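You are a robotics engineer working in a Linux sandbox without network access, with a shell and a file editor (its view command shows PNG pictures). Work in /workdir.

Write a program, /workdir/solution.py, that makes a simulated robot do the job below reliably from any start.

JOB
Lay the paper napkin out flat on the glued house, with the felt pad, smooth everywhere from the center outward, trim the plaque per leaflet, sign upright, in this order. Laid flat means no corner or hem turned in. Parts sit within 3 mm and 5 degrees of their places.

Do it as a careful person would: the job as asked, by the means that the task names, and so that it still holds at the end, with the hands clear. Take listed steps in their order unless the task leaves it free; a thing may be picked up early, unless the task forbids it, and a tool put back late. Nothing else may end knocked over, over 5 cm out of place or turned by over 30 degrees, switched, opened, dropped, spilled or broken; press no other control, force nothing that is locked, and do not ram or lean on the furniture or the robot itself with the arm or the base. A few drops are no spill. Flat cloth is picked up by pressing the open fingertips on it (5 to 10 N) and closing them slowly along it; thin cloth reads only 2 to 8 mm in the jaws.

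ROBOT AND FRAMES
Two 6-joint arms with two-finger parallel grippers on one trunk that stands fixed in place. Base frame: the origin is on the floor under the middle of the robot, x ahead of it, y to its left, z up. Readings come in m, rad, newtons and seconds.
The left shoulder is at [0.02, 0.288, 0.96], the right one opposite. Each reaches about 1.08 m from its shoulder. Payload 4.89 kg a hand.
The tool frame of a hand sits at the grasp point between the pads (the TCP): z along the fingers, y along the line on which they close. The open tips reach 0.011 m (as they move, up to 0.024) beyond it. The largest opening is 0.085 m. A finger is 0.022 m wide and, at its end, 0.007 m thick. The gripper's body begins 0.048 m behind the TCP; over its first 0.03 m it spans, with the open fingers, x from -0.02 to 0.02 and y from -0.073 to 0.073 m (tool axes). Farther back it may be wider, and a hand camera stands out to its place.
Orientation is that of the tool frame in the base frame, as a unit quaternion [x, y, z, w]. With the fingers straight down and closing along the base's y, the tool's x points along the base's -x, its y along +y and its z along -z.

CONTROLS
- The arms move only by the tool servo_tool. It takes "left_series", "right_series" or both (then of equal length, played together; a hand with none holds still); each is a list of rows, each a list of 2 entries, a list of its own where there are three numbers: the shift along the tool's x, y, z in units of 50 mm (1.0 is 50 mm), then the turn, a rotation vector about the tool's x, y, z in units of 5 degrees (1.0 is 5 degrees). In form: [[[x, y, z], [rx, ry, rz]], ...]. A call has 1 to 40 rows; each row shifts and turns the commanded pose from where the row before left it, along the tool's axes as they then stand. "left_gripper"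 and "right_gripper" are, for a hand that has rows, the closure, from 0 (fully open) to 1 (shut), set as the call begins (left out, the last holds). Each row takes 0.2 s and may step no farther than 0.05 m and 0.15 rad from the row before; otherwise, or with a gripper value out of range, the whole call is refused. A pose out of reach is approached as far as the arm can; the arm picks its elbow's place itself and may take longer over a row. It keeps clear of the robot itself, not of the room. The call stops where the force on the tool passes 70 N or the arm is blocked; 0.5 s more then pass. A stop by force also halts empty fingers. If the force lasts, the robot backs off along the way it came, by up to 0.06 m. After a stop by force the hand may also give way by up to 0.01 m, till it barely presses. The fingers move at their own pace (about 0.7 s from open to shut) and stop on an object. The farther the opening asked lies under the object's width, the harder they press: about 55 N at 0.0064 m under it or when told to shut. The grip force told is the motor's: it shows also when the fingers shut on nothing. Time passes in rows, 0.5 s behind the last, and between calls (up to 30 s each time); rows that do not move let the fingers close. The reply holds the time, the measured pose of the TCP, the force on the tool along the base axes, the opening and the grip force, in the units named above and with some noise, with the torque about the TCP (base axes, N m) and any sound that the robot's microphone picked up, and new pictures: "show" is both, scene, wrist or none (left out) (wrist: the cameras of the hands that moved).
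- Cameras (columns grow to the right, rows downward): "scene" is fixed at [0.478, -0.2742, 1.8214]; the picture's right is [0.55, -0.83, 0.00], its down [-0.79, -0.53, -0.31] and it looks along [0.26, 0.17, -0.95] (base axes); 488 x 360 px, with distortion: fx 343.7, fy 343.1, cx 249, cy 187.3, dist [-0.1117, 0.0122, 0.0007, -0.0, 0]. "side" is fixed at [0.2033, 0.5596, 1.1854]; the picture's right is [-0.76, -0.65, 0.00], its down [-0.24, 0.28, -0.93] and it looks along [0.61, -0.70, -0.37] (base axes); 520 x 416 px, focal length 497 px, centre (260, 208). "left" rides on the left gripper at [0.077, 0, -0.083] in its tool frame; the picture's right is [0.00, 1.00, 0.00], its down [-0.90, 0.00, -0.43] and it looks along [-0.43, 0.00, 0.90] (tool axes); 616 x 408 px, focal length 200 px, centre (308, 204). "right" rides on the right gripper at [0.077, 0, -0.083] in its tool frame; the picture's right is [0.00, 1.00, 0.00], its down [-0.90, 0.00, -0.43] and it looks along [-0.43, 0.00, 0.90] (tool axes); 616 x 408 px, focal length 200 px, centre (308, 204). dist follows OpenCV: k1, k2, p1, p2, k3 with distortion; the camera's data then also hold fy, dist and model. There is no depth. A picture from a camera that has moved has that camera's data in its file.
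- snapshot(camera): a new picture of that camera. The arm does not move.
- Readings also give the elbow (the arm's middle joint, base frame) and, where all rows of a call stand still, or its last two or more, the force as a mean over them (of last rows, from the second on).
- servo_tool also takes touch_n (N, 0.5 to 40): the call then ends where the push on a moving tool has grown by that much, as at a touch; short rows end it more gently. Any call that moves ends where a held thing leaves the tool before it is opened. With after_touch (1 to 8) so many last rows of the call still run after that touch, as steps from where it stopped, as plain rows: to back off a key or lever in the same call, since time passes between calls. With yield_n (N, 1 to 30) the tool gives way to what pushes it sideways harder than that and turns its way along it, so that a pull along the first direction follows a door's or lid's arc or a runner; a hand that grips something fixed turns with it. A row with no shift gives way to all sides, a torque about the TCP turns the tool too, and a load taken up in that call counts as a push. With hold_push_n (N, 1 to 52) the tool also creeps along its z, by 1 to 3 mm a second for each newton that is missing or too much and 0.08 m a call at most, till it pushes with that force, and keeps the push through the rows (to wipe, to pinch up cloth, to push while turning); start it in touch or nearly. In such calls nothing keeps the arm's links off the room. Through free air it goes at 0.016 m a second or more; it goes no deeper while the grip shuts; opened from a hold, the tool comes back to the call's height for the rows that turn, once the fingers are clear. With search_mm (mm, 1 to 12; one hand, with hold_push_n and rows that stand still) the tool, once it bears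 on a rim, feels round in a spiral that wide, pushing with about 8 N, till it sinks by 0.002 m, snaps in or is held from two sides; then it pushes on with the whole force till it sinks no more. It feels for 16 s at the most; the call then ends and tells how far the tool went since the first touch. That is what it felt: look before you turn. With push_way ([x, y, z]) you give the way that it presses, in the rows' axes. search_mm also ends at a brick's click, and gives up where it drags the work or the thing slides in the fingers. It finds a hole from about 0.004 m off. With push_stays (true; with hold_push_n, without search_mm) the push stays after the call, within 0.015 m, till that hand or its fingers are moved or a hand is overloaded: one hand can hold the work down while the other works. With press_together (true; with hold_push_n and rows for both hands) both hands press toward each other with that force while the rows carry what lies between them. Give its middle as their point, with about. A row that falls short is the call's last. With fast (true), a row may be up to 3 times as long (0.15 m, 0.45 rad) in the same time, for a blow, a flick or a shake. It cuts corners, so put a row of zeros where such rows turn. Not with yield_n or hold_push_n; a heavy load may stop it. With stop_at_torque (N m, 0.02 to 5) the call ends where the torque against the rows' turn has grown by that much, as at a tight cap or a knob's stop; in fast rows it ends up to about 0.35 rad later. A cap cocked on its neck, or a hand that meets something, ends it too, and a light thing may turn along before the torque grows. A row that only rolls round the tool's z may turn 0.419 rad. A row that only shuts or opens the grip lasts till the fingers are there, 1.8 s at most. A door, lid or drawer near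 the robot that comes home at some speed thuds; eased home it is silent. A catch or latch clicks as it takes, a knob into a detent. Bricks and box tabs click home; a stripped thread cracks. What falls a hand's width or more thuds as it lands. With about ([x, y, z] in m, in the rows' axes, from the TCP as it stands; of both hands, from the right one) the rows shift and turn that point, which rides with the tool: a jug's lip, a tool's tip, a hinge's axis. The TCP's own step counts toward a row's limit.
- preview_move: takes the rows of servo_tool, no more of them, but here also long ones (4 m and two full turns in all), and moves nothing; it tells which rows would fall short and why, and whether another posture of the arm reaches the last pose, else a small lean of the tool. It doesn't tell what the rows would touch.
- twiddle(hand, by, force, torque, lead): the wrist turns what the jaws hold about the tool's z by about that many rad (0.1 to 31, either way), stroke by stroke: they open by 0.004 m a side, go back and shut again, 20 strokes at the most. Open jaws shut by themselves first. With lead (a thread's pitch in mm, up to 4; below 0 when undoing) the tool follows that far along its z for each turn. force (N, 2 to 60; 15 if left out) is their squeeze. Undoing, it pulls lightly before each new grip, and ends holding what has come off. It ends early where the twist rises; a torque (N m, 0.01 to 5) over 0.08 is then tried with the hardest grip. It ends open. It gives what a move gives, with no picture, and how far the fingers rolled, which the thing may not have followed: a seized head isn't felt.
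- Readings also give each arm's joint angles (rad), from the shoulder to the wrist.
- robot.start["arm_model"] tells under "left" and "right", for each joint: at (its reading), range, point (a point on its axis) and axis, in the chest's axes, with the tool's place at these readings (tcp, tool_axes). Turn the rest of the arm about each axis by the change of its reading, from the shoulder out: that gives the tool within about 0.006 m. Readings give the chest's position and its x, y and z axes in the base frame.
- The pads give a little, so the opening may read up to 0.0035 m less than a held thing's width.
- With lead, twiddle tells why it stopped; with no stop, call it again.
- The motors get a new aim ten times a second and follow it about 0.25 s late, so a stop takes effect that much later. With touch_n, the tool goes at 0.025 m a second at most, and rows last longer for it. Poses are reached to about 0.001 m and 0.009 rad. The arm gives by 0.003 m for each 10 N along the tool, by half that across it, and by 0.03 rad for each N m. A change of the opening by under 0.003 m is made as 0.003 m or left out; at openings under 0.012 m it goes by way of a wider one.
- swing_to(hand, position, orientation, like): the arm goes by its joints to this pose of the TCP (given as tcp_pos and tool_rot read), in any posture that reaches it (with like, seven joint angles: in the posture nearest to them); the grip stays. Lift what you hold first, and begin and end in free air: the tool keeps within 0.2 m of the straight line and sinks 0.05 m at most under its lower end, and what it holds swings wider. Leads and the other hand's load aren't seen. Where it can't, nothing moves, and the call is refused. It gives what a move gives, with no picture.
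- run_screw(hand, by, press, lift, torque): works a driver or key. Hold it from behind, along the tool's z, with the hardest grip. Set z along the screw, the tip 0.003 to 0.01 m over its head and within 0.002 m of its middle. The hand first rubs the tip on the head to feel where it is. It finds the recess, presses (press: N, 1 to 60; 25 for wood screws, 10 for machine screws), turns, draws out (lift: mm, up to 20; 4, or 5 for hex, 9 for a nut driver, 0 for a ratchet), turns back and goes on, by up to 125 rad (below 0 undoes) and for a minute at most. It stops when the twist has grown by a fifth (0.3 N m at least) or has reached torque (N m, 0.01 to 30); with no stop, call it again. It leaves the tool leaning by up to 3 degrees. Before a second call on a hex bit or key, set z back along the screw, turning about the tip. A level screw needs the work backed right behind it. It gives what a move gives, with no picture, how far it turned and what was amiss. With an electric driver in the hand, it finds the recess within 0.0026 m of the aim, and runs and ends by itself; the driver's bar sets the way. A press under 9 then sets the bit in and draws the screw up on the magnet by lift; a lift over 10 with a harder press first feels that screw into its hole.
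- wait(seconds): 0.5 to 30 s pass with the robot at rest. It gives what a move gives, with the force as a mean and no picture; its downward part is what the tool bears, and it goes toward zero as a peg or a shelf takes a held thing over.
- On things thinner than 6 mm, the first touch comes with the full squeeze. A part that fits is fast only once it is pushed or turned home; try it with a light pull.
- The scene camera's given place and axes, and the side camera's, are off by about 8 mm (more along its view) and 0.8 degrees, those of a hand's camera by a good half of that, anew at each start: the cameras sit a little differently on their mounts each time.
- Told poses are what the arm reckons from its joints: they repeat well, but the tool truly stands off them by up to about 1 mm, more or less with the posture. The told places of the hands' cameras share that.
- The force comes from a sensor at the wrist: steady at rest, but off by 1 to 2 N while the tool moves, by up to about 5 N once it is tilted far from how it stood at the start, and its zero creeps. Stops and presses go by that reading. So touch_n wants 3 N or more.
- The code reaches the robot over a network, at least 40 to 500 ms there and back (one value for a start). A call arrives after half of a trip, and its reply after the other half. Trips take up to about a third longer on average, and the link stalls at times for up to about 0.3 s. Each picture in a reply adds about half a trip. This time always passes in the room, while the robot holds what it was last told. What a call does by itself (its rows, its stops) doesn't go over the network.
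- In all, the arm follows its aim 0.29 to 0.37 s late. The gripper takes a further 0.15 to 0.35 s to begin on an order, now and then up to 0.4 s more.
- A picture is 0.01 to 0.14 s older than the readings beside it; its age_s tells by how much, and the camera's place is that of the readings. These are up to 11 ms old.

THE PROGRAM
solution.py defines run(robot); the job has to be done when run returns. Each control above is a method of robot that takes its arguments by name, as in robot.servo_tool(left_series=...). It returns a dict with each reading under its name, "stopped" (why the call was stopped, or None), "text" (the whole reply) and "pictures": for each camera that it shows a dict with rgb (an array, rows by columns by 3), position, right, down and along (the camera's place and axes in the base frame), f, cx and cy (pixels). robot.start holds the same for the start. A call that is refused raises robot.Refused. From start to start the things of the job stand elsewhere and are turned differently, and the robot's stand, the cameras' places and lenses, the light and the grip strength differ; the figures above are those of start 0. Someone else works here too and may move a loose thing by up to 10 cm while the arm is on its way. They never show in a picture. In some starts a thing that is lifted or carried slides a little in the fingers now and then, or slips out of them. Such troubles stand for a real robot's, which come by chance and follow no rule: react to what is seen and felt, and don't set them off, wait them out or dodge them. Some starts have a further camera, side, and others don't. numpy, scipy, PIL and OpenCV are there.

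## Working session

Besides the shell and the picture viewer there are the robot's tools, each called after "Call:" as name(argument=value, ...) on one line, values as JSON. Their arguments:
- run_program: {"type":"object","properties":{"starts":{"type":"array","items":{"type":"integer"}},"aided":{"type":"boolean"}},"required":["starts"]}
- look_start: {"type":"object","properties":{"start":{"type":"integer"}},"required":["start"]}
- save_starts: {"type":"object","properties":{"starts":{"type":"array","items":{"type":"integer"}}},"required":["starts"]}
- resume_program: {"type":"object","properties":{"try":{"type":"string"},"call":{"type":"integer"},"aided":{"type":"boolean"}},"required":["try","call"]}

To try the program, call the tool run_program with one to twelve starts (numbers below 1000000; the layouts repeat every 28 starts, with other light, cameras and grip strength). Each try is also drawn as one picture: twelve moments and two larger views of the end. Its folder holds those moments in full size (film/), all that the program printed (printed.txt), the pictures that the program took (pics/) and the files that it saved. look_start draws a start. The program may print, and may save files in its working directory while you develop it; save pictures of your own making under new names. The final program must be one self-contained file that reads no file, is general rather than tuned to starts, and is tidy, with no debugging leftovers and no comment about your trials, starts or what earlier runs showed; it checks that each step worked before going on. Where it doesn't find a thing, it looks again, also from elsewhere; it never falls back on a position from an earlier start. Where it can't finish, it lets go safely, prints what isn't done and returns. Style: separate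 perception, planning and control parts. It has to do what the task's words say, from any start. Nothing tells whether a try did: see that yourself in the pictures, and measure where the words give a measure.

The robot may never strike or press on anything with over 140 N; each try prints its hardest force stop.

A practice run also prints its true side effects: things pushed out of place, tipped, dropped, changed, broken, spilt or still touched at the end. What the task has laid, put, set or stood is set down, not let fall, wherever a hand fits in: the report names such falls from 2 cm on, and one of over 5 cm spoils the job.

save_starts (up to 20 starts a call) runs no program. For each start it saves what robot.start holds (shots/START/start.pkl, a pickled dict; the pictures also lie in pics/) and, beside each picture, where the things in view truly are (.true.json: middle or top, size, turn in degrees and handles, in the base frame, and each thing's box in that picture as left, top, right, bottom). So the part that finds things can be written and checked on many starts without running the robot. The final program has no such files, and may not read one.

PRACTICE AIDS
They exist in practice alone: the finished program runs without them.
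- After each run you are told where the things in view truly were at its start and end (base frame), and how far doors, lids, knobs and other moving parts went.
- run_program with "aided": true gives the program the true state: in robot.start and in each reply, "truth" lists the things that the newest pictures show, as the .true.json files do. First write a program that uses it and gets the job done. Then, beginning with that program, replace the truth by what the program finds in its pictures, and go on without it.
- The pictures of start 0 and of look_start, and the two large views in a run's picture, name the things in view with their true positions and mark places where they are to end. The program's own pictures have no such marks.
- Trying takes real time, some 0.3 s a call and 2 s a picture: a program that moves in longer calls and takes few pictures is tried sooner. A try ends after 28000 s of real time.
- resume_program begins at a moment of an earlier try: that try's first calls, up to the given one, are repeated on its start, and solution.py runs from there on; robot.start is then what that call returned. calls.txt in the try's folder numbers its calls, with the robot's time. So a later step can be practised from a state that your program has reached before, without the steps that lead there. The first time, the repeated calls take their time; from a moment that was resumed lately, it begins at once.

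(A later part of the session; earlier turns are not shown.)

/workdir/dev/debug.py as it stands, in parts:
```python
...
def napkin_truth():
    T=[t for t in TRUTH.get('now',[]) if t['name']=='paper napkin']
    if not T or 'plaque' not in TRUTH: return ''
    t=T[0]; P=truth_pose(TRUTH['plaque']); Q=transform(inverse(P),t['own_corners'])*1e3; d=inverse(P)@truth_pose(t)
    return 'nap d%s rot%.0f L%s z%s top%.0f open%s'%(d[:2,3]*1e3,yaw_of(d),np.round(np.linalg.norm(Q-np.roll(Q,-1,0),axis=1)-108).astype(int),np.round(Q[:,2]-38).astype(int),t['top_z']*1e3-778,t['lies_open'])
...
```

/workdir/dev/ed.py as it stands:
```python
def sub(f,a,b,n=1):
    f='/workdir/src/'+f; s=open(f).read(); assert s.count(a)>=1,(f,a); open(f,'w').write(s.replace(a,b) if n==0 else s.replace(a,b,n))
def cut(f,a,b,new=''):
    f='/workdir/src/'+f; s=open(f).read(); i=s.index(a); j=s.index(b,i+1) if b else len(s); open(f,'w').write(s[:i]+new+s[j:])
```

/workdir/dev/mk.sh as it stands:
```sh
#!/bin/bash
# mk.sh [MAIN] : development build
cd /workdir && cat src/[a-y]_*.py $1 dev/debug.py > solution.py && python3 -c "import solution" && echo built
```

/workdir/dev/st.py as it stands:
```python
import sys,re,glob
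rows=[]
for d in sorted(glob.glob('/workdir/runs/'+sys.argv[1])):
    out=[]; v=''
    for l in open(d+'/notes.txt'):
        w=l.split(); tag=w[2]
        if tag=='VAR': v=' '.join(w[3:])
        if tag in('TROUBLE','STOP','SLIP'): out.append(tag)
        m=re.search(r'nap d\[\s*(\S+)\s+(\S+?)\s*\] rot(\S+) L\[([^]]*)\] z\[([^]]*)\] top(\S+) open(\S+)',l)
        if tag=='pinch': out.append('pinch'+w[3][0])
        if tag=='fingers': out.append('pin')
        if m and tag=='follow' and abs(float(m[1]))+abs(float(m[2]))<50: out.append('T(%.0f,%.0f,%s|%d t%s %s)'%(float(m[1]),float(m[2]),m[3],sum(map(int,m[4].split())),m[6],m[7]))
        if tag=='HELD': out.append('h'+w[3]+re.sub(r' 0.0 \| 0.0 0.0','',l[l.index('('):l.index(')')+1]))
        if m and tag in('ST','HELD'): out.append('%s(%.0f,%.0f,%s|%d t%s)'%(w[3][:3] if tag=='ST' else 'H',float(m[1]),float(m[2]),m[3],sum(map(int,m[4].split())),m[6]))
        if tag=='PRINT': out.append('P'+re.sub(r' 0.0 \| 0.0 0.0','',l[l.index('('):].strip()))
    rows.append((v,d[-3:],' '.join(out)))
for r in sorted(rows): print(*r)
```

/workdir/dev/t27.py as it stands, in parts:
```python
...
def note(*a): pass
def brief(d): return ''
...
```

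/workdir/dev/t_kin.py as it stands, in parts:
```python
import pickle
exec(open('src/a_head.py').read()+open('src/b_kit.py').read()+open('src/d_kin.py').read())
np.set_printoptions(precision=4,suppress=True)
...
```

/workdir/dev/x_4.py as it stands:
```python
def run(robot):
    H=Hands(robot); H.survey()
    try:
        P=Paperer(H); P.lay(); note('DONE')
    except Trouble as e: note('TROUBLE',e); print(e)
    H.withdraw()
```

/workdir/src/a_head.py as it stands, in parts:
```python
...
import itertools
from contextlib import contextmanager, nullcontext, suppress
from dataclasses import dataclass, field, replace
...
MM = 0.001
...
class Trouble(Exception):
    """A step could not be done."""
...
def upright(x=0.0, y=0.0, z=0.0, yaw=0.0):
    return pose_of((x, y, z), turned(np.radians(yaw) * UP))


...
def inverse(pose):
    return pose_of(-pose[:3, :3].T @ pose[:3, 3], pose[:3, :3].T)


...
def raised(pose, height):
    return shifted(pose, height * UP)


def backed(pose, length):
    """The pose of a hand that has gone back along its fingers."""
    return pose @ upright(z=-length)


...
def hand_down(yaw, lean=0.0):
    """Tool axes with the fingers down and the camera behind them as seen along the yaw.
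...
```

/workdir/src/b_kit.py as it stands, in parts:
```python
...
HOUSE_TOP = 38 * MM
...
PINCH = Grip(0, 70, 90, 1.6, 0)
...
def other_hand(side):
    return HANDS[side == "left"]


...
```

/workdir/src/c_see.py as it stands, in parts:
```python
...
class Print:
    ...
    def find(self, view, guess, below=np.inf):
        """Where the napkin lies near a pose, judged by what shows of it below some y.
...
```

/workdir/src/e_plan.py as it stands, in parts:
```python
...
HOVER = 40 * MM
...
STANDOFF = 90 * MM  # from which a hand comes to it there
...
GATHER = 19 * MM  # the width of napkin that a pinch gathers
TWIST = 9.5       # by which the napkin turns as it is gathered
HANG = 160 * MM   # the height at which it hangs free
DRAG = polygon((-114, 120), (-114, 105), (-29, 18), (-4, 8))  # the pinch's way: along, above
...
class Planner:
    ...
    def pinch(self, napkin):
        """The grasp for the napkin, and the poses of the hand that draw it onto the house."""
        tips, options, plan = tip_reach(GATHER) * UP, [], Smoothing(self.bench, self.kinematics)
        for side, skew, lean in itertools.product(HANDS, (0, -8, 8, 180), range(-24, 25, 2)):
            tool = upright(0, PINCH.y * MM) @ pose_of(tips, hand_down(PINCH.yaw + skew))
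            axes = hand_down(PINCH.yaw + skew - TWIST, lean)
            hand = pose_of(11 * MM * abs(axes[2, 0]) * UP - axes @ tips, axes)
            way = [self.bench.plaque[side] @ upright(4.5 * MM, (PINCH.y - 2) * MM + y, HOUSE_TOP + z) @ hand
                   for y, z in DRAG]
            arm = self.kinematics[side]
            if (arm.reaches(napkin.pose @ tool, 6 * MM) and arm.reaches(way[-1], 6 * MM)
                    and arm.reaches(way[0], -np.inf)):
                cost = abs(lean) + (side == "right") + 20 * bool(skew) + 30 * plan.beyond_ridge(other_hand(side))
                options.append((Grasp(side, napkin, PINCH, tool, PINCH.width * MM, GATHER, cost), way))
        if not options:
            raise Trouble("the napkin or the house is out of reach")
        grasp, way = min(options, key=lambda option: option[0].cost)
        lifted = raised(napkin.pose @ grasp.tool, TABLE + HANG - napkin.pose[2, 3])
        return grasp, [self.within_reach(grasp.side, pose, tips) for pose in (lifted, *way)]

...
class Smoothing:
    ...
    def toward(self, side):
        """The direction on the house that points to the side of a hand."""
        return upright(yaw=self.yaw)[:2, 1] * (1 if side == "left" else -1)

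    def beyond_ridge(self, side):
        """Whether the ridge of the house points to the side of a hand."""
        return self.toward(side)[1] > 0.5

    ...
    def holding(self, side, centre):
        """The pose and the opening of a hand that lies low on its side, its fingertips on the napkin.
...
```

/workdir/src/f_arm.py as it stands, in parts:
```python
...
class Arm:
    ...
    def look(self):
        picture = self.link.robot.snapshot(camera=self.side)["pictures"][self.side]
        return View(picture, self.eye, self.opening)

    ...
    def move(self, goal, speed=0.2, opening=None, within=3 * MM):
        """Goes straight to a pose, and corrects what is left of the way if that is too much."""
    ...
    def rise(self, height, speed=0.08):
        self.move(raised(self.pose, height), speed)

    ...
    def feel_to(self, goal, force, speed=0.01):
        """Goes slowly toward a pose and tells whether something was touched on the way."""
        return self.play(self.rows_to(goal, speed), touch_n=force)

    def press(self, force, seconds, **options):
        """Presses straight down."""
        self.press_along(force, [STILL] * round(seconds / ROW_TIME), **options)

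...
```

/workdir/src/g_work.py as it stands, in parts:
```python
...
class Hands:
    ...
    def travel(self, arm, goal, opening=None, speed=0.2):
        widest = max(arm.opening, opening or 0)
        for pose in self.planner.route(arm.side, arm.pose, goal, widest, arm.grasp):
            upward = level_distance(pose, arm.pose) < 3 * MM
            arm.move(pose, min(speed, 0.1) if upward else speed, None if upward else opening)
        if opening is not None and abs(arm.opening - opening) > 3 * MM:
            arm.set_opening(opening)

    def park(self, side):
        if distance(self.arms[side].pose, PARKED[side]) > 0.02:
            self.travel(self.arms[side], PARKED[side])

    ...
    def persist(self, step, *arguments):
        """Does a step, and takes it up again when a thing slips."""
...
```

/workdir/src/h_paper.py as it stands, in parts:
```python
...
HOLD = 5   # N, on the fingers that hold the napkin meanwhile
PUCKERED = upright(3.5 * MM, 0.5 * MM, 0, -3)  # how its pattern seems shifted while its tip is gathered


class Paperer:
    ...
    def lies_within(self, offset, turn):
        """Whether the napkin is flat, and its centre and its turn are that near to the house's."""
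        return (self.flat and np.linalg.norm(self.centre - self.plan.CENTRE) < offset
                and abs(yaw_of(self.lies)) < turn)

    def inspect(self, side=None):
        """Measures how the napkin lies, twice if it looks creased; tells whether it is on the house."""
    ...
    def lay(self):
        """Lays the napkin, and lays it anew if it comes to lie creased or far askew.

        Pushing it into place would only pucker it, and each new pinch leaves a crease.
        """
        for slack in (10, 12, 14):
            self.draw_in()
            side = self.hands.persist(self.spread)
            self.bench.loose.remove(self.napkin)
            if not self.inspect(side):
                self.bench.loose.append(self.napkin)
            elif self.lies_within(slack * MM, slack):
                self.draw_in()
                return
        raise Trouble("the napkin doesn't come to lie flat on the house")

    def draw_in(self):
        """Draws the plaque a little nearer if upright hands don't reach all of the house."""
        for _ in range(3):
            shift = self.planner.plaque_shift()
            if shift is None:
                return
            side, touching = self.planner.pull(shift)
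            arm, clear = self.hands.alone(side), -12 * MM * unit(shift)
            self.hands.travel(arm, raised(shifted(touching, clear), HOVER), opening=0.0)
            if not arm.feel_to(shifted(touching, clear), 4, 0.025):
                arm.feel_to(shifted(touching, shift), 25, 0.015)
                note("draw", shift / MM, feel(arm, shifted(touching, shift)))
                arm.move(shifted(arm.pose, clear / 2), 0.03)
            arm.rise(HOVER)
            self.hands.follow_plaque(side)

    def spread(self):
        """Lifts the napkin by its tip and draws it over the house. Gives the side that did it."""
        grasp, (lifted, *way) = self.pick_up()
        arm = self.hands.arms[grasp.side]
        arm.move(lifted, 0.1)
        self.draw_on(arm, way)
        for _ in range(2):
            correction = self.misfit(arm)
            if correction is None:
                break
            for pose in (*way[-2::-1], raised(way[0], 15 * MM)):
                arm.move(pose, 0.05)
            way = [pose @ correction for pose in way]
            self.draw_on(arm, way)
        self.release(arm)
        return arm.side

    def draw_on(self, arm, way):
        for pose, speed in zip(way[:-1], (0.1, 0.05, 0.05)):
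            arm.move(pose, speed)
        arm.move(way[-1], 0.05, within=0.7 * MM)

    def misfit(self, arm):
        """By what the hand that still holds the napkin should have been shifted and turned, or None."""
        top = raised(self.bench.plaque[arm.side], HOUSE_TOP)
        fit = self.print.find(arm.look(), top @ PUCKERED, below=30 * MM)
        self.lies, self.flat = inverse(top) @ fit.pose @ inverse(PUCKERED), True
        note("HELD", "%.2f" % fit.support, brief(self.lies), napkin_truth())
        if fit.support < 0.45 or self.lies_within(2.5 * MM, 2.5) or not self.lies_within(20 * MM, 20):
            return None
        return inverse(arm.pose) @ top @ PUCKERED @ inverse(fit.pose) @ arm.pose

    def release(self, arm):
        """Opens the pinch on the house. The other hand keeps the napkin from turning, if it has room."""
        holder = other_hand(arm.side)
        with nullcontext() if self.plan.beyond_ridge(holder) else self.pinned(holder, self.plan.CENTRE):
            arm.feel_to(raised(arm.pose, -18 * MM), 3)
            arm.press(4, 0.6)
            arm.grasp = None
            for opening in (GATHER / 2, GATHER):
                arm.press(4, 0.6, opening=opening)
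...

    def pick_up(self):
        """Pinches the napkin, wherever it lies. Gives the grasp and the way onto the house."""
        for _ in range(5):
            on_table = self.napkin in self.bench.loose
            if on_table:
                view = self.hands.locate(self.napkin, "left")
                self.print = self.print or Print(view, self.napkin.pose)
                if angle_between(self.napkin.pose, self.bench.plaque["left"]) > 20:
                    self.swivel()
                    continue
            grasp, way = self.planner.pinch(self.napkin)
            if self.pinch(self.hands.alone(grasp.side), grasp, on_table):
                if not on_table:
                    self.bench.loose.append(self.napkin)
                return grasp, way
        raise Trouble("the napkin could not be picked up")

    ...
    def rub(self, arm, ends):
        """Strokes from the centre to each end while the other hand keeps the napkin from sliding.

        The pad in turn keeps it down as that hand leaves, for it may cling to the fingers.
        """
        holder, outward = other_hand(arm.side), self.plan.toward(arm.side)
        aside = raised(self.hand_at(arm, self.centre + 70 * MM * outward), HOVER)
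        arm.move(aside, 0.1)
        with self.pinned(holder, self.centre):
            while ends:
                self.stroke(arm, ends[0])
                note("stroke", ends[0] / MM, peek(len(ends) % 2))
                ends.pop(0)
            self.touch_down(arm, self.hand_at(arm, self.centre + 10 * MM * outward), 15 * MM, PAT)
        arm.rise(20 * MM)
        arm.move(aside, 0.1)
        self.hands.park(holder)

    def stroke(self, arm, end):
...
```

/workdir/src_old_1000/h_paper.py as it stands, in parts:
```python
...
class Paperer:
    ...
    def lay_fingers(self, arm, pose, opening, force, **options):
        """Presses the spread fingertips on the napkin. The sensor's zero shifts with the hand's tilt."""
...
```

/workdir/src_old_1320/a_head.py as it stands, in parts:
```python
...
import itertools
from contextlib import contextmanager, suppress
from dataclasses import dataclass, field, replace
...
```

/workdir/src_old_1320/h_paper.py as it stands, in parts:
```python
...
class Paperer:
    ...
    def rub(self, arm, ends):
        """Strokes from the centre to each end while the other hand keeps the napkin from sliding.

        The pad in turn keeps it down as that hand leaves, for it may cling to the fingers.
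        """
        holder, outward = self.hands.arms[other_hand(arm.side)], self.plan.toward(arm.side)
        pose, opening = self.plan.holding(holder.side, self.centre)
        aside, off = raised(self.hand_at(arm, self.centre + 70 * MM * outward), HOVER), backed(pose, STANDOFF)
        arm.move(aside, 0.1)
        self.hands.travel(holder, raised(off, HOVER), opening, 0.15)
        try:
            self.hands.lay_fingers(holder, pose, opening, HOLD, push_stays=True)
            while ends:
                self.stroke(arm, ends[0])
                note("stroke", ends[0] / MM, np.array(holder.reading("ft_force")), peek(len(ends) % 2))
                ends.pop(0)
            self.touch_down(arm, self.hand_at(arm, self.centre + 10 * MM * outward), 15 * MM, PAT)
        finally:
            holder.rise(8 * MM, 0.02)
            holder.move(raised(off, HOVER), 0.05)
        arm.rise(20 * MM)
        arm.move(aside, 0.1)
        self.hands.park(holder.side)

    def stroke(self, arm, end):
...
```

```bash
cd /workdir; python3 - <<'E'
exec(open('dev/ed.py').read())
sub('h_paper.py',"PUCKERED = upright(3.5 * MM, 0.5 * MM, 0, -3)  # how its pattern seems shifted while its tip is gathered\n","")
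cut('h_paper.py','        for slack in (10, 12, 14):','    def draw_in','''        for _ in range(3):
            self.draw_in()
            side = self.hands.persist(self.spread)
            self.bench.loose.remove(self.napkin)
            if not self.inspect(side):
                self.bench.loose.append(self.napkin)
            elif self.lies_within(15 * MM, 15):
                self.draw_in()
                return
        raise Trouble("the napkin doesn't come to lie flat on the house")

''')
cut('h_paper.py','    def spread(self):','    def pick_up(self):','''    def spread(self):
        """Lifts the napkin by its tip and draws it over the house. Gives the side that did it.

        Where the other hand has room, it checks how the napkin lies and holds it as it is let go.
        """
        grasp, (lifted, *way) = self.pick_up()
        arm, holder = self.hands.arms[grasp.side], self.hands.arms[other_hand(grasp.side)]
        arm.move(lifted, 0.1)
        self.draw_on(arm, way)
        if self.plan.beyond_ridge(holder.side):
            self.release(arm)
        else:
            self.align(arm, holder, way)
            with self.pinned(holder, self.plan.CENTRE):
                self.release(arm)
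        arm.rise(HOVER, 0.05)
        return arm.side

    def draw_on(self, arm, way):
        for pose, speed in zip(way[:-1], (0.1, 0.05, 0.05)):
            arm.move(pose, speed)
        arm.move(way[-1], 0.05, within=0.7 * MM)

    def align(self, arm, holder, way):
        """Takes the napkin back off the house and draws it on anew as long as it lies askew."""
        for _ in range(3):
            self.stand_by(holder, self.plan.CENTRE)
            top = raised(self.bench.plaque[holder.side], HOUSE_TOP)
            fit = self.print.find(holder.look(), top, below=0)
            self.lies, self.flat = inverse(top) @ fit.pose, fit.support > 0.45
            note("HELD", "%.2f" % fit.support, brief(self.lies), napkin_truth())
            if self.lies_within(2 * MM, 2) or not self.lies_within(20 * MM, 20):
                return
            self.hands.park(holder.side)
            for pose in (*way[-2::-1], raised(way[0], 15 * MM)):
                arm.move(pose, 0.05)
            correction = inverse(way[-1]) @ top @ inverse(fit.pose) @ way[-1]
            way = [pose @ correction for pose in way]
            self.draw_on(arm, way)

    def release(self, arm):
        """Opens the pinch while it presses on the house, which draws the fold out again."""
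        arm.feel_to(raised(arm.pose, -18 * MM), 3)
        arm.press(4, 0.6)
        arm.grasp = None
        for opening in (GATHER / 2, GATHER):
            arm.press(4, 0.6, opening=opening)

    def stand_by(self, holder, centre):
        """Brings a hand to where it can lay its fingertips on the napkin from. Gives that pose."""
        pose, opening = self.plan.holding(holder.side, centre)
        off = raised(backed(pose, STANDOFF), HOVER)
        self.hands.travel(holder, off, opening, 0.15)
        return off

    @contextmanager
    def pinned(self, holder, centre):
        """The fingertips of a hand hold the napkin down meanwhile."""
        off = self.stand_by(holder, centre)
        try:
            self.hands.lay_fingers(holder, *self.plan.holding(holder.side, centre), HOLD, push_stays=True)
            yield
        finally:
            holder.rise(8 * MM, 0.02)
            holder.move(off, 0.05)

''')
sub('h_paper.py',"holder, outward = other_hand(arm.side), self.plan.toward(arm.side)","holder, outward = self.hands.arms[other_hand(arm.side)], self.plan.toward(arm.side)")
sub('h_paper.py',"        self.hands.park(holder)\n","        self.hands.park(holder.side)\n")
sub('a_head.py',"contextmanager, nullcontext, suppress","contextmanager, suppress")
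sub('e_plan.py',"""HANG = 160""","""UNTWIST = 6       # and by which it turns back if it is let go without being held
HANG = 160""")
sub('e_plan.py',"""            axes = hand_down(PINCH.yaw + skew - TWIST, lean)
""","""            unaided = plan.beyond_ridge(other_hand(side))
            axes = hand_down(PINCH.yaw + skew - TWIST + UNTWIST * unaided, lean)
""")
sub('e_plan.py',"30 * plan.beyond_ridge(other_hand(side))","30 * unaided")
sub('e_plan.py',"upright(4.5 * MM, (PINCH.y - 2)","upright(3.5 * MM, (PINCH.y - 2)")
E
sed -i 's/unaided/single/' src/e_plan.py; dev/mk.sh dev/x_4.py
```

```text
built
```

Call:
run_program(starts=[142,147,149,150,161,177,189,126,127,137,113,117], aided=true)

```text
start 142: the program ran to its end; ended at 239 s after 111 calls; force stops 0; side effects: none; picture: runs/087_start142/film.png
truly, at the start (base frame, m): paper napkin middle [0.732, 0.222, 0.741], its own corners [[0.664, 0.276, 0.74], [0.664, 0.168, 0.74], [0.772, 0.168, 0.74], [0.773, 0.276, 0.741]], 100% lying open; glued house top [0.861, 0.005, 0.778], turned 2.0 degrees; felt pad middle [0.896, 0.276, 0.759], turned 34.0 degrees; plaque middle [0.861, 0.017, 0.759], turned 2.0 degrees; roof slat middle [0.678, -0.089, 0.756], turned -69.0 degrees; roof slat middle [0.813, -0.239, 0.756], turned -81.0 degrees; chimney middle [0.802, -0.346, 0.755], turned 107.0 degrees; flat tree middle [0.714, -0.217, 0.753], turned 177.0 degrees; flat tree middle [0.994, -0.257, 0.753], turned -16.0 degrees; star middle [0.859, -0.422, 0.75], turned -19.0 degrees; snowflake disc middle [0.621, 0.188, 0.75], turned -41.0 degrees; noel sign middle [0.691, -0.433, 0.75], turned 131.0 degrees; gold tree middle [0.677, 0.407, 0.772], turned 180.0 degrees
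truly, at the end (base frame, m): paper napkin middle [0.843, -0.001, 0.78], its own corners [[0.792, -0.071, 0.778], [0.9, -0.066, 0.778], [0.894, 0.041, 0.779], [0.79, 0.038, 0.778]], 100% lying open; glued house top [0.843, 0.006, 0.778], turned 1.0 degrees; felt pad middle [0.896, 0.276, 0.759], turned 34.0 degrees; plaque middle [0.843, 0.018, 0.759], turned 1.0 degrees; roof slat middle [0.678, -0.089, 0.756], turned -69.0 degrees; roof slat middle [0.813, -0.239, 0.756], turned -81.0 degrees; chimney middle [0.802, -0.346, 0.755], turned 107.0 degrees; flat tree middle [0.714, -0.217, 0.753], turned 177.0 degrees; flat tree middle [0.994, -0.257, 0.753], turned -16.0 degrees; star middle [0.859, -0.422, 0.75], turned -19.0 degrees; snowflake disc middle [0.621, 0.188, 0.75], turned -41.0 degrees; noel sign middle [0.691, -0.433, 0.75], turned 131.0 degrees; tiny house middle [0.677, 0.475, 0.773], turned -84.0 degrees; gold tree middle [0.677, 0.407, 0.772], turned 180.0 degrees; favor base middle [0.675, 0.58, 0.753], turned -90.0 degrees

start 147: the program ran to its end; ended at 265 s after 113 calls; force stops 0; side effects: none; picture: runs/087_start147/film.png
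truly, at the start (base frame, m): paper napkin middle [0.782, 0.122, 0.741], its own corners [[0.714, 0.176, 0.74], [0.714, 0.068, 0.74], [0.822, 0.068, 0.74], [0.822, 0.176, 0.741]], 100% lying open; glued house top [0.832, -0.12, 0.778], turned 2.0 degrees; felt pad middle [0.816, 0.245, 0.759], turned -115.0 degrees; plaque middle [0.832, -0.108, 0.759], turned 2.0 degrees; roof slat middle [0.691, -0.447, 0.756], turned 78.0 degrees; roof slat middle [0.766, -0.588, 0.756], turned -19.0 degrees; chimney middle [0.768, -0.504, 0.755], turned -123.0 degrees; flat tree middle [0.924, -0.349, 0.753], turned -61.0 degrees; flat tree middle [0.796, -0.422, 0.753], turned 94.0 degrees; star middle [0.829, -0.33, 0.75], turned -174.0 degrees; snowflake disc middle [0.723, 0.224, 0.75], turned 92.0 degrees; noel sign middle [0.74, -0.327, 0.75], turned -93.0 degrees; gold tree middle [0.727, 0.307, 0.772], turned -180.0 degrees; tiny house middle [0.727, 0.375, 0.773], turned -84.0 degrees
truly, at the end (base frame, m): paper napkin middle [0.797, -0.11, 0.781], its own corners [[0.743, -0.177, 0.778], [0.851, -0.177, 0.778], [0.845, -0.068, 0.781], [0.747, -0.069, 0.78]], 100% lying open; glued house top [0.796, -0.101, 0.778], turned 0.0 degrees; felt pad middle [0.816, 0.245, 0.759], turned -115.0 degrees; plaque middle [0.796, -0.089, 0.759], turned 0.0 degrees; roof slat middle [0.691, -0.447, 0.756], turned 78.0 degrees; roof slat middle [0.766, -0.588, 0.756], turned -19.0 degrees; chimney middle [0.768, -0.504, 0.755], turned -123.0 degrees; flat tree middle [0.924, -0.349, 0.753], turned -61.0 degrees; flat tree middle [0.796, -0.422, 0.753], turned 94.0 degrees; star middle [0.829, -0.33, 0.75], turned -174.0 degrees; snowflake disc middle [0.723, 0.224, 0.75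], turned 92.0 degrees; noel sign middle [0.74, -0.327, 0.75], turned -93.0 degrees; favor base middle [0.725, 0.48, 0.753], turned -90.0 degrees; tiny house middle [0.727, 0.375, 0.773], turned -84.0 degrees

start 149: the program ran to its end; ended at 217 s after 91 calls; force stops 0; side effects: none; picture: runs/087_start149/film.png
truly, at the start (base frame, m): paper napkin middle [0.732, 0.222, 0.741], its own corners [[0.664, 0.276, 0.74], [0.664, 0.168, 0.74], [0.772, 0.168, 0.74], [0.773, 0.276, 0.741]], 100% lying open; glued house top [0.854, 0.011, 0.778], turned 176.0 degrees; felt pad middle [0.762, 0.322, 0.759], turned 109.0 degrees; plaque middle [0.853, -0.001, 0.759], turned 176.0 degrees; roof slat middle [0.668, -0.212, 0.756], turned -166.0 degrees; roof slat middle [0.69, -0.305, 0.756], turned 141.0 degrees; chimney middle [0.884, -0.436, 0.755], turned 113.0 degrees; flat tree middle [0.789, -0.226, 0.753], turned -167.0 degrees; flat tree middle [0.957, -0.32, 0.753], turned -169.0 degrees; star middle [0.931, -0.231, 0.75], turned -90.0 degrees; snowflake disc middle [0.672, 0.329, 0.75], turned -127.0 degrees; noel sign middle [0.665, 0.027, 0.75], turned -73.0 degrees; gold tree middle [0.677, 0.407, 0.772], turned 180.0 degrees
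truly, at the end (base frame, m): paper napkin middle [0.843, 0.019, 0.779], its own corners [[0.906, 0.079, 0.778], [0.799, 0.093, 0.778], [0.785, -0.015, 0.778], [0.889, -0.029, 0.778]], 100% lying open; glued house top [0.841, 0.012, 0.778], turned 175.0 degrees; felt pad middle [0.762, 0.322, 0.759], turned 109.0 degrees; plaque middle [0.84, 0.0, 0.759], turned 175.0 degrees; roof slat middle [0.668, -0.212, 0.756], turned -166.0 degrees; roof slat middle [0.69, -0.305, 0.756], turned 141.0 degrees; chimney middle [0.884, -0.436, 0.755], turned 113.0 degrees; flat tree middle [0.789, -0.226, 0.753], turned -167.0 degrees; flat tree middle [0.957, -0.32, 0.753], turned -169.0 degrees; star middle [0.931, -0.231, 0.75], turned -90.0 degrees; snowflake disc middle [0.672, 0.329, 0.75], turned -127.0 degrees; noel sign middle [0.665, 0.027, 0.75], turned -73.0 degrees; tiny house middle [0.677, 0.475, 0.773], turned -84.0 degrees; gold tree middle [0.677, 0.407, 0.772], turned 180.0 degrees; favor base middle [0.675, 0.58, 0.753], turned -90.0 degrees

start 150: the program ran to its end; ended at 229 s after 95 calls; force stops 0; side effects: none; picture: runs/087_start150/film.png
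truly, at the start (base frame, m): paper napkin middle [0.732, 0.222, 0.741], its own corners [[0.664, 0.276, 0.74], [0.664, 0.168, 0.74], [0.772, 0.168, 0.74], [0.772, 0.276, 0.741]], 100% lying open; glued house top [0.841, -0.007, 0.778], turned 86.0 degrees; felt pad middle [0.863, 0.244, 0.759], turned -116.0 degrees; plaque middle [0.829, -0.006, 0.759], turned 86.0 degrees; roof slat middle [0.767, -0.258, 0.756], turned 70.0 degrees; roof slat middle [0.684, -0.462, 0.756], turned -169.0 degrees; chimney middle [0.74, -0.381, 0.755], turned -91.0 degrees; flat tree middle [0.876, -0.279, 0.753], turned -75.0 degrees; flat tree middle [0.859, -0.436, 0.753], turned -122.0 degrees; star middle [0.656, -0.361, 0.75], turned 80.0 degrees; snowflake disc middle [0.636, 0.296, 0.75], turned 93.0 degrees; noel sign middle [0.687, -0.254, 0.75], turned -94.0 degrees; gold tree middle [0.677, 0.407, 0.772], turned -180.0 degrees
truly, at the end (base frame, m): paper napkin middle [0.826, -0.001, 0.78], its own corners [[0.89, -0.059, 0.778], [0.896, 0.048, 0.778], [0.792, 0.052, 0.78], [0.782, -0.05, 0.778]], 100% lying open; glued house top [0.822, -0.001, 0.778], turned 85.0 degrees; felt pad middle [0.863, 0.244, 0.759], turned -116.0 degrees; plaque middle [0.811, 0.0, 0.759], turned 85.0 degrees; roof slat middle [0.767, -0.258, 0.756], turned 70.0 degrees; roof slat middle [0.684, -0.462, 0.756], turned -169.0 degrees; chimney middle [0.74, -0.381, 0.755], turned -91.0 degrees; flat tree middle [0.876, -0.279, 0.753], turned -75.0 degrees; flat tree middle [0.859, -0.436, 0.753], turned -122.0 degrees; star middle [0.656, -0.361, 0.75], turned 80.0 degrees; snowflake disc middle [0.636, 0.296, 0.75], turned 93.0 degrees; noel sign middle [0.687, -0.254, 0.75],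 turned -94.0 degrees; tiny house middle [0.677, 0.475, 0.773], turned -84.0 degrees; gold tree middle [0.677, 0.407, 0.772], turned -180.0 degrees; favor base middle [0.675, 0.58, 0.753], turned -90.0 degrees

start 161: the program ran to its end; ended at 233 s after 105 calls; force stops 0; side effects: none; picture: runs/087_start161/film.png
truly, at the start (base frame, m): paper napkin middle [0.732, 0.222, 0.741], its own corners [[0.664, 0.276, 0.74], [0.664, 0.168, 0.74], [0.772, 0.168, 0.74], [0.773, 0.276, 0.741]], 100% lying open; glued house top [0.811, 0.01, 0.778], turned 85.0 degrees; felt pad middle [0.741, 0.332, 0.759], turned 95.0 degrees; plaque middle [0.799, 0.011, 0.759], turned 85.0 degrees; roof slat middle [0.652, -0.225, 0.756], turned -89.0 degrees; roof slat middle [0.613, -0.235, 0.756], turned 88.0 degrees; chimney middle [0.73, -0.385, 0.755], turned 113.0 degrees; flat tree middle [0.771, -0.214, 0.753], turned -3.0 degrees; flat tree middle [0.923, -0.337, 0.753], turned 146.0 degrees; star middle [0.866, -0.242, 0.75], turned 176.0 degrees; snowflake disc middle [0.673, 0.322, 0.75], turned 97.0 degrees; noel sign middle [0.703, -0.217, 0.75], turned -85.0 degrees; gold tree middle [0.677, 0.407, 0.772], turned 180.0 degrees
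truly, at the end (base frame, m): paper napkin middle [0.812, 0.008, 0.78], its own corners [[0.877, -0.05, 0.778], [0.882, 0.058, 0.778], [0.775, 0.061, 0.784], [0.771, -0.038, 0.78]], 100% lying open; glued house top [0.811, 0.01, 0.778], turned 85.0 degrees; felt pad middle [0.741, 0.332, 0.759], turned 95.0 degrees; plaque middle [0.799, 0.011, 0.759], turned 85.0 degrees; roof slat middle [0.652, -0.225, 0.756], turned -89.0 degrees; roof slat middle [0.613, -0.235, 0.756], turned 88.0 degrees; chimney middle [0.73, -0.385, 0.755], turned 113.0 degrees; flat tree middle [0.771, -0.214, 0.753], turned -3.0 degrees; flat tree middle [0.923, -0.337, 0.753], turned 146.0 degrees; star middle [0.866, -0.242, 0.75], turned 176.0 degrees; snowflake disc middle [0.673, 0.322, 0.75], turned 97.0 degrees; noel sign middle [0.703, -0.217, 0.75], turned -85.0 degrees; tiny house middle [0.677, 0.475, 0.773], turned -84.0 degrees; gold tree middle [0.677, 0.407, 0.772], turned 180.0 degrees; favor base middle [0.675, 0.58, 0.753], turned -90.0 degrees

start 177: the program ran to its end; ended at 232 s after 90 calls; force stops 0; side effects: none; picture: runs/087_start177/film.png
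truly, at the start (base frame, m): paper napkin middle [0.732, 0.222, 0.741], its own corners [[0.664, 0.276, 0.74], [0.664, 0.168, 0.74], [0.772, 0.168, 0.74], [0.773, 0.276, 0.741]], 100% lying open; glued house top [0.854, 0.011, 0.778], turned 176.0 degrees; felt pad middle [0.762, 0.322, 0.759], turned 109.0 degrees; plaque middle [0.853, -0.001, 0.759], turned 176.0 degrees; roof slat middle [0.668, -0.212, 0.756], turned -166.0 degrees; roof slat middle [0.69, -0.305, 0.756], turned 141.0 degrees; chimney middle [0.884, -0.436, 0.755], turned 113.0 degrees; flat tree middle [0.789, -0.226, 0.753], turned -167.0 degrees; flat tree middle [0.957, -0.32, 0.753], turned -169.0 degrees; star middle [0.931, -0.231, 0.75], turned -90.0 degrees; snowflake disc middle [0.672, 0.329, 0.75], turned -127.0 degrees; noel sign middle [0.665, 0.027, 0.75], turned -73.0 degrees; gold tree middle [0.677, 0.407, 0.772], turned 180.0 degrees; tiny house middle [0.677, 0.475, 0.773], turned -84.0 degrees
truly, at the end (base frame, m): paper napkin middle [0.846, 0.02, 0.78], its own corners [[0.911, 0.077, 0.778], [0.805, 0.095, 0.778], [0.788, -0.012, 0.778], [0.89, -0.029, 0.781]], 100% lying open; glued house top [0.844, 0.014, 0.778], turned 175.0 degrees; felt pad middle [0.762, 0.322, 0.759], turned 109.0 degrees; plaque middle [0.843, 0.002, 0.759], turned 175.0 degrees; roof slat middle [0.668, -0.212, 0.756], turned -166.0 degrees; roof slat middle [0.69, -0.305, 0.756], turned 141.0 degrees; chimney middle [0.884, -0.436, 0.755], turned 113.0 degrees; flat tree middle [0.789, -0.226, 0.753], turned -167.0 degrees; flat tree middle [0.957, -0.32, 0.753], turned -169.0 degrees; star middle [0.931, -0.231, 0.75], turned -90.0 degrees; snowflake disc middle [0.672, 0.329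, 0.75], turned -127.0 degrees; noel sign middle [0.665, 0.027, 0.75], turned -73.0 degrees; tiny house middle [0.677, 0.475, 0.773], turned -84.0 degrees; gold tree middle [0.677, 0.407, 0.772], turned 180.0 degrees; favor base middle [0.675, 0.58, 0.753], turned -90.0 degrees

start 189: the program ran to its end; ended at 203 s after 90 calls; force stops 0; side effects: none; picture: runs/087_start189/film.png
truly, at the start (base frame, m): paper napkin middle [0.732, 0.222, 0.741], its own corners [[0.664, 0.276, 0.74], [0.664, 0.168, 0.74], [0.772, 0.168, 0.74], [0.773, 0.276, 0.741]], 100% lying open; glued house top [0.811, 0.01, 0.778], turned 85.0 degrees; felt pad middle [0.741, 0.332, 0.759], turned 95.0 degrees; plaque middle [0.799, 0.011, 0.759], turned 85.0 degrees; roof slat middle [0.652, -0.225, 0.756], turned -89.0 degrees; roof slat middle [0.613, -0.235, 0.756], turned 88.0 degrees; chimney middle [0.73, -0.385, 0.755], turned 113.0 degrees; flat tree middle [0.771, -0.214, 0.753], turned -3.0 degrees; flat tree middle [0.923, -0.337, 0.753], turned 146.0 degrees; star middle [0.866, -0.242, 0.75], turned 176.0 degrees; snowflake disc middle [0.673, 0.322, 0.75], turned 97.0 degrees; noel sign middle [0.703, -0.217, 0.75], turned -85.0 degrees; gold tree middle [0.677, 0.407, 0.772], turned 180.0 degrees; tiny house middle [0.677, 0.475, 0.773], turned -84.0 degrees
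truly, at the end (base frame, m): paper napkin middle [0.815, 0.014, 0.78], its own corners [[0.88, -0.043, 0.778], [0.884, 0.065, 0.778], [0.777, 0.066, 0.783], [0.772, -0.032, 0.778]], 100% lying open; glued house top [0.811, 0.01, 0.778], turned 85.0 degrees; felt pad middle [0.741, 0.332, 0.759], turned 95.0 degrees; plaque middle [0.799, 0.011, 0.759], turned 85.0 degrees; roof slat middle [0.652, -0.225, 0.756], turned -89.0 degrees; roof slat middle [0.613, -0.235, 0.756], turned 88.0 degrees; chimney middle [0.73, -0.385, 0.755], turned 113.0 degrees; flat tree middle [0.771, -0.214, 0.753], turned -3.0 degrees; flat tree middle [0.923, -0.337, 0.753], turned 146.0 degrees; star middle [0.866, -0.242, 0.75], turned 176.0 degrees; snowflake disc middle [0.673, 0.322, 0.75], turned 97.0 degrees; noel sign middle [0.703, -0.217, 0.75], turned -85.0 degrees; tiny house middle [0.677, 0.475, 0.773], turned -84.0 degrees; gold tree middle [0.677, 0.407, 0.772], turned 180.0 degrees; favor base middle [0.675, 0.58, 0.753], turned -90.0 degrees

start 126: the program ran to its end; ended at 198 s after 90 calls; force stops 0; side effects: none; picture: runs/087_start126/film.png
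truly, at the start (base frame, m): paper napkin middle [0.782, 0.172, 0.741], its own corners [[0.714, 0.226, 0.74], [0.714, 0.118, 0.74], [0.822, 0.118, 0.74], [0.822, 0.226, 0.741]], 100% lying open; glued house top [0.83, -0.031, 0.778], turned -88.0 degrees; felt pad middle [0.894, 0.315, 0.759], turned 139.0 degrees; plaque middle [0.842, -0.03, 0.759], turned -88.0 degrees; roof slat middle [0.688, -0.268, 0.756], turned -79.0 degrees; roof slat middle [0.82, -0.45, 0.756], turned -75.0 degrees; chimney middle [0.939, -0.277, 0.755], turned 137.0 degrees; flat tree middle [0.81, -0.29, 0.753], turned 170.0 degrees; flat tree middle [0.97, -0.483, 0.753], turned 124.0 degrees; star middle [0.931, -0.37, 0.75], turned -28.0 degrees; snowflake disc middle [0.786, 0.314, 0.75], turned 162.0 degrees; noel sign middle [0.743, -0.253, 0.75], turned 86.0 degrees; gold tree middle [0.727, 0.357, 0.772], turned -180.0 degrees
truly, at the end (base frame, m): paper napkin middle [0.806, -0.028, 0.78], its own corners [[0.736, 0.023, 0.778], [0.742, -0.085, 0.778], [0.85, -0.076, 0.78], [0.844, 0.023, 0.788]], 100% lying open; glued house top [0.811, -0.028, 0.778], turned -87.0 degrees; felt pad middle [0.894, 0.315, 0.759], turned 139.0 degrees; plaque middle [0.823, -0.028, 0.759], turned -87.0 degrees; roof slat middle [0.688, -0.268, 0.756], turned -79.0 degrees; roof slat middle [0.82, -0.45, 0.756], turned -75.0 degrees; chimney middle [0.939, -0.277, 0.755], turned 137.0 degrees; flat tree middle [0.81, -0.29, 0.753], turned 170.0 degrees; flat tree middle [0.97, -0.483, 0.753], turned 124.0 degrees; star middle [0.931, -0.37, 0.75], turned -28.0 degrees; snowflake disc middle [0.786, 0.314, 0.75], turned 162.0 degrees; noel sign middle [0.743, -0.253, 0.75], turned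 86.0 degrees; tiny house middle [0.727, 0.425, 0.773], turned -84.0 degrees; favor base middle [0.725, 0.53, 0.753], turned -90.0 degrees; gold tree middle [0.727, 0.357, 0.772], turned -180.0 degrees

start 127: the program ran to its end; ended at 193 s after 96 calls; force stops 0; side effects: none; picture: runs/087_start127/film.png
truly, at the start (base frame, m): paper napkin middle [0.782, 0.172, 0.741], its own corners [[0.714, 0.226, 0.74], [0.714, 0.118, 0.74], [0.822, 0.118, 0.74], [0.822, 0.226, 0.741]], 100% lying open; glued house top [0.844, -0.04, 0.778], turned -90.0 degrees; felt pad middle [0.951, 0.248, 0.759], turned -100.0 degrees; plaque middle [0.856, -0.04, 0.759], turned -90.0 degrees; roof slat middle [0.921, -0.245, 0.756], turned 162.0 degrees; roof slat middle [0.691, -0.346, 0.756], turned -89.0 degrees; chimney middle [0.872, -0.495, 0.755], turned 178.0 degrees; flat tree middle [0.754, -0.36, 0.753], turned -1.0 degrees; flat tree middle [0.9, -0.327, 0.753], turned 83.0 degrees; star middle [0.799, -0.24, 0.75], turned -163.0 degrees; snowflake disc middle [0.743, 0.271, 0.75], turned -21.0 degrees; noel sign middle [0.766, -0.538, 0.75], turned -13.0 degrees; gold tree middle [0.727, 0.357, 0.772], turned -180.0 degrees
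truly, at the end (base frame, m): paper napkin middle [0.803, -0.031, 0.78], its own corners [[0.733, 0.02, 0.778], [0.739, -0.088, 0.778], [0.843, -0.078, 0.787], [0.841, 0.023, 0.781]], 100% lying open; glued house top [0.809, -0.03, 0.778], turned -88.0 degrees; felt pad middle [0.951, 0.248, 0.759], turned -100.0 degrees; plaque middle [0.821, -0.029, 0.759], turned -88.0 degrees; roof slat middle [0.921, -0.245, 0.756], turned 162.0 degrees; roof slat middle [0.691, -0.346, 0.756], turned -89.0 degrees; chimney middle [0.872, -0.495, 0.755], turned 178.0 degrees; flat tree middle [0.754, -0.36, 0.753], turned -1.0 degrees; flat tree middle [0.9, -0.327, 0.753], turned 83.0 degrees; star middle [0.799, -0.24, 0.75], turned -163.0 degrees; snowflake disc middle [0.743, 0.271, 0.75], turned -21.0 degrees; noel sign middle [0.766, -0.538, 0.75], turned -13.0 degrees; tiny house middle [0.727, 0.425, 0.773], turned -84.0 degrees; favor base middle [0.725, 0.53, 0.753], turned -90.0 degrees; gold tree middle [0.727, 0.357, 0.772], turned -180.0 degrees

start 137: the program ran to its end; ended at 225 s after 99 calls; force stops 0; side effects: none; picture: runs/087_start137/film.png
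truly, at the start (base frame, m): paper napkin middle [0.732, 0.172, 0.741], its own corners [[0.664, 0.226, 0.74], [0.664, 0.118, 0.74], [0.772, 0.118, 0.74], [0.772, 0.226, 0.741]], 100% lying open; glued house top [0.841, -0.041, 0.778], turned -90.0 degrees; felt pad middle [0.719, 0.279, 0.759], turned -121.0 degrees; plaque middle [0.853, -0.041, 0.759], turned -90.0 degrees; roof slat middle [0.657, -0.175, 0.756], turned -81.0 degrees; roof slat middle [0.958, -0.277, 0.756], turned -161.0 degrees; chimney middle [0.843, -0.482, 0.755], turned 150.0 degrees; flat tree middle [0.756, -0.234, 0.753], turned 101.0 degrees; flat tree middle [0.872, -0.358, 0.753], turned -62.0 degrees; star middle [0.685, -0.432, 0.75], turned 2.0 degrees; snowflake disc middle [0.65, 0.294, 0.75], turned 11.0 degrees; noel sign middle [0.739, -0.323, 0.75], turned -6.0 degrees; gold tree middle [0.677, 0.357, 0.772], turned -180.0 degrees
truly, at the end (base frame, m): paper napkin middle [0.806, -0.03, 0.78], its own corners [[0.738, 0.023, 0.778], [0.741, -0.085, 0.778], [0.844, -0.079, 0.787], [0.845, 0.02, 0.787]], 100% lying open; glued house top [0.81, -0.028, 0.778], turned -89.0 degrees; felt pad middle [0.719, 0.279, 0.759], turned -121.0 degrees; plaque middle [0.822, -0.028, 0.759], turned -89.0 degrees; roof slat middle [0.657, -0.175, 0.756], turned -81.0 degrees; roof slat middle [0.958, -0.277, 0.756], turned -161.0 degrees; chimney middle [0.843, -0.482, 0.755], turned 150.0 degrees; flat tree middle [0.756, -0.234, 0.753], turned 101.0 degrees; flat tree middle [0.872, -0.358, 0.753], turned -62.0 degrees; star middle [0.685, -0.432, 0.75], turned 2.0 degrees; snowflake disc middle [0.65, 0.294, 0.75], turned 11.0 degrees; noel sign middle [0.739, -0.323, 0.75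], turned -6.0 degrees; tiny house middle [0.677, 0.425, 0.773], turned -84.0 degrees; favor base middle [0.675, 0.53, 0.753], turned -90.0 degrees; gold tree middle [0.677, 0.357, 0.772], turned -180.0 degrees

start 113: the program ran to its end; ended at 149 s after 76 calls; force stops 0; side effects: none; picture: runs/087_start113/film.png
truly, at the start (base frame, m): paper napkin middle [0.732, 0.222, 0.741], its own corners [[0.664, 0.276, 0.74], [0.664, 0.168, 0.74], [0.772, 0.168, 0.74], [0.773, 0.276, 0.741]], 100% lying open; glued house top [0.793, -0.001, 0.778], turned -95.0 degrees; felt pad middle [0.857, 0.266, 0.759], turned -132.0 degrees; plaque middle [0.805, -0.002, 0.759], turned -95.0 degrees; roof slat middle [0.87, -0.259, 0.756], turned 80.0 degrees; roof slat middle [0.719, -0.481, 0.756], turned 167.0 degrees; chimney middle [0.642, -0.357, 0.755], turned -8.0 degrees; flat tree middle [0.774, -0.243, 0.753], turned -72.0 degrees; flat tree middle [0.731, -0.349, 0.753], turned 28.0 degrees; star middle [0.673, -0.212, 0.75], turned -96.0 degrees; snowflake disc middle [0.72, 0.314, 0.75], turned -100.0 degrees; noel sign middle [0.952, -0.396, 0.75], turned 171.0 degrees; gold tree middle [0.677, 0.407, 0.772], turned 180.0 degrees; tiny house middle [0.677, 0.475, 0.773], turned -84.0 degrees
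truly, at the end (base frame, m): paper napkin middle [0.789, -0.003, 0.78], its own corners [[0.724, 0.054, 0.778], [0.72, -0.053, 0.779], [0.825, -0.055, 0.785], [0.833, 0.047, 0.779]], 100% lying open; glued house top [0.793, -0.001, 0.778], turned -95.0 degrees; felt pad middle [0.857, 0.266, 0.759], turned -132.0 degrees; plaque middle [0.805, -0.002, 0.759], turned -95.0 degrees; roof slat middle [0.87, -0.259, 0.756], turned 80.0 degrees; roof slat middle [0.719, -0.481, 0.756], turned 167.0 degrees; chimney middle [0.642, -0.357, 0.755], turned -8.0 degrees; flat tree middle [0.774, -0.243, 0.753], turned -72.0 degrees; flat tree middle [0.731, -0.349, 0.753], turned 28.0 degrees; star middle [0.673, -0.212, 0.75], turned -96.0 degrees; snowflake disc middle [0.72, 0.314, 0.75], turned -100.0 degrees; noel sign middle [0.952, -0.396, 0.75], turned 171.0 degrees; tiny house middle [0.677, 0.475, 0.773], turned -84.0 degrees; gold tree middle [0.677, 0.407, 0.772], turned 180.0 degrees; favor base middle [0.675, 0.58, 0.753], turned -90.0 degrees

start 117: the program ran to its end; ended at 152 s after 71 calls; force stops 0; side effects: none; picture: runs/087_start117/film.png
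truly, at the start (base frame, m): paper napkin middle [0.732, 0.222, 0.741], its own corners [[0.664, 0.276, 0.74], [0.664, 0.168, 0.74], [0.772, 0.168, 0.74], [0.772, 0.276, 0.741]], 100% lying open; glued house top [0.753, 0.013, 0.778], turned -92.0 degrees; felt pad middle [0.85, 0.347, 0.759], turned 143.0 degrees; plaque middle [0.765, 0.012, 0.759], turned -92.0 degrees; roof slat middle [0.633, -0.207, 0.756], turned -87.0 degrees; roof slat middle [0.778, -0.456, 0.756], turned -169.0 degrees; chimney middle [0.709, -0.346, 0.755], turned -44.0 degrees; flat tree middle [0.773, -0.192, 0.753], turned -178.0 degrees; flat tree middle [0.884, -0.365, 0.753], turned 95.0 degrees; star middle [0.885, -0.197, 0.75], turned -171.0 degrees; snowflake disc middle [0.726, 0.335, 0.75], turned 167.0 degrees; noel sign middle [0.692, -0.2, 0.75], turned -87.0 degrees; gold tree middle [0.677, 0.407, 0.772], turned -180.0 degrees
truly, at the end (base frame, m): paper napkin middle [0.747, 0.015, 0.78], its own corners [[0.681, 0.07, 0.778], [0.678, -0.038, 0.778], [0.785, -0.038, 0.781], [0.79, 0.065, 0.778]], 100% lying open; glued house top [0.753, 0.013, 0.778], turned -92.0 degrees; felt pad middle [0.85, 0.347, 0.759], turned 143.0 degrees; plaque middle [0.765, 0.012, 0.759], turned -92.0 degrees; roof slat middle [0.633, -0.207, 0.756], turned -87.0 degrees; roof slat middle [0.778, -0.456, 0.756], turned -169.0 degrees; chimney middle [0.709, -0.346, 0.755], turned -44.0 degrees; flat tree middle [0.773, -0.192, 0.753], turned -178.0 degrees; flat tree middle [0.884, -0.365, 0.753], turned 95.0 degrees; star middle [0.885, -0.197, 0.75], turned -171.0 degrees; snowflake disc middle [0.726, 0.335, 0.75], turned 167.0 degrees; noel sign middle [0.692, -0.2, 0.75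], turned -87.0 degrees; tiny house middle [0.677, 0.475, 0.773], turned -84.0 degrees; gold tree middle [0.677, 0.407, 0.772], turned -180.0 degrees; favor base middle [0.675, 0.58, 0.753], turned -90.0 degrees
```

```bash
cd /workdir; python3 dev/st.py '087*'; grep -c 'def align' src/h_paper.py; ls runs | tail -2
```

```text
 113 pinchl h0.25(1.8 3.1 1.8) H(2,2,2|-13 t19) pin T(1,1,2|-9 t11 1.0) P(1.9 1.4 2.3)
 117 pinchl h0.28(-4.0 1.3 -0.8) H(-0,-0,-1|-13 t20) pin T(-2,-2,-0|-5 t10 1.0) P(-2.0 -2.3 -1.0)
 126 pinchl h0.45(-2.1 -0.6 -1.5) H(-0,1,-0|-11 t18) pin T(-1,0,0|-8 t10 1.0) P(-1.3 1.7 -1.2)
 127 pinchl h0.47(-3.0 0.5 -2.5) H(-1,0,-3|-12 t18) h0.48(0.0 -0.7 0.3) H(2,-0,0|-11 t18) pin T(0,-2,0|-10 t13 1.0) P(0.7 -1.7 0.5)
 137 pinchl h0.53(-4.7 -1.0 -1.0) H(-2,1,-1|-11 t18) h0.48(1.0 -0.3 1.0) H(2,2,0|-12 t18) pin T(2,-0,-0|-14 t11 1.0) P(2.0 1.7 -0.5)
 142 pin pinchl h0.68(0.7 4.3 -0.5) H(1,1,0|-14 t21) h0.69(-0.7 1.0 0.8) H(-0,-3,2|-14 t21) pin T(-0,-2,1|-4 t10 1.0) P(1.7 -4.0 0.8)
 147 pin pinchl h0.57(-1.1 5.4 -1.5) H(-0,2,-2|-12 t20) h0.59(1.0 -1.0 0.0) H(2,-4,-1|-12 t20) pin T(0,-4,0|-9 t15 1.0) P(3.0 -5.0 -0.5)
 149 pin pinchl T(-1,-2,-3|-1 t7 1.0) P(-1.2 -3.9 -3.7)
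 150 pin pinchr h0.32(1.3 1.0 -0.8) H(0,3,1|-13 t20) pin T(-0,1,1|-10 t11 1.0) P(0.7 -2.0 -0.2)
 161 pin pinchl h0.45(3.8 -3.2 -3.0) H(2,1,-1|-13 t18) h0.44(-2.8 2.2 2.3) H(-3,4,3|-12 t18) pin T(-2,2,3|-11 t12 1.0) P(-3.4 1.2 2.5)
 177 pin pinchl T(-0,-1,-5|-5 t10 1.0) P(-2.4 -3.4 -5.5)
 189 pin pinchl h0.41(6.7 0.3 1.8) H(3,1,3|-12 t16) pin T(4,1,2|-10 t9 1.0) P(4.0 -0.5 2.3)
1
087_start177
087_start189
```

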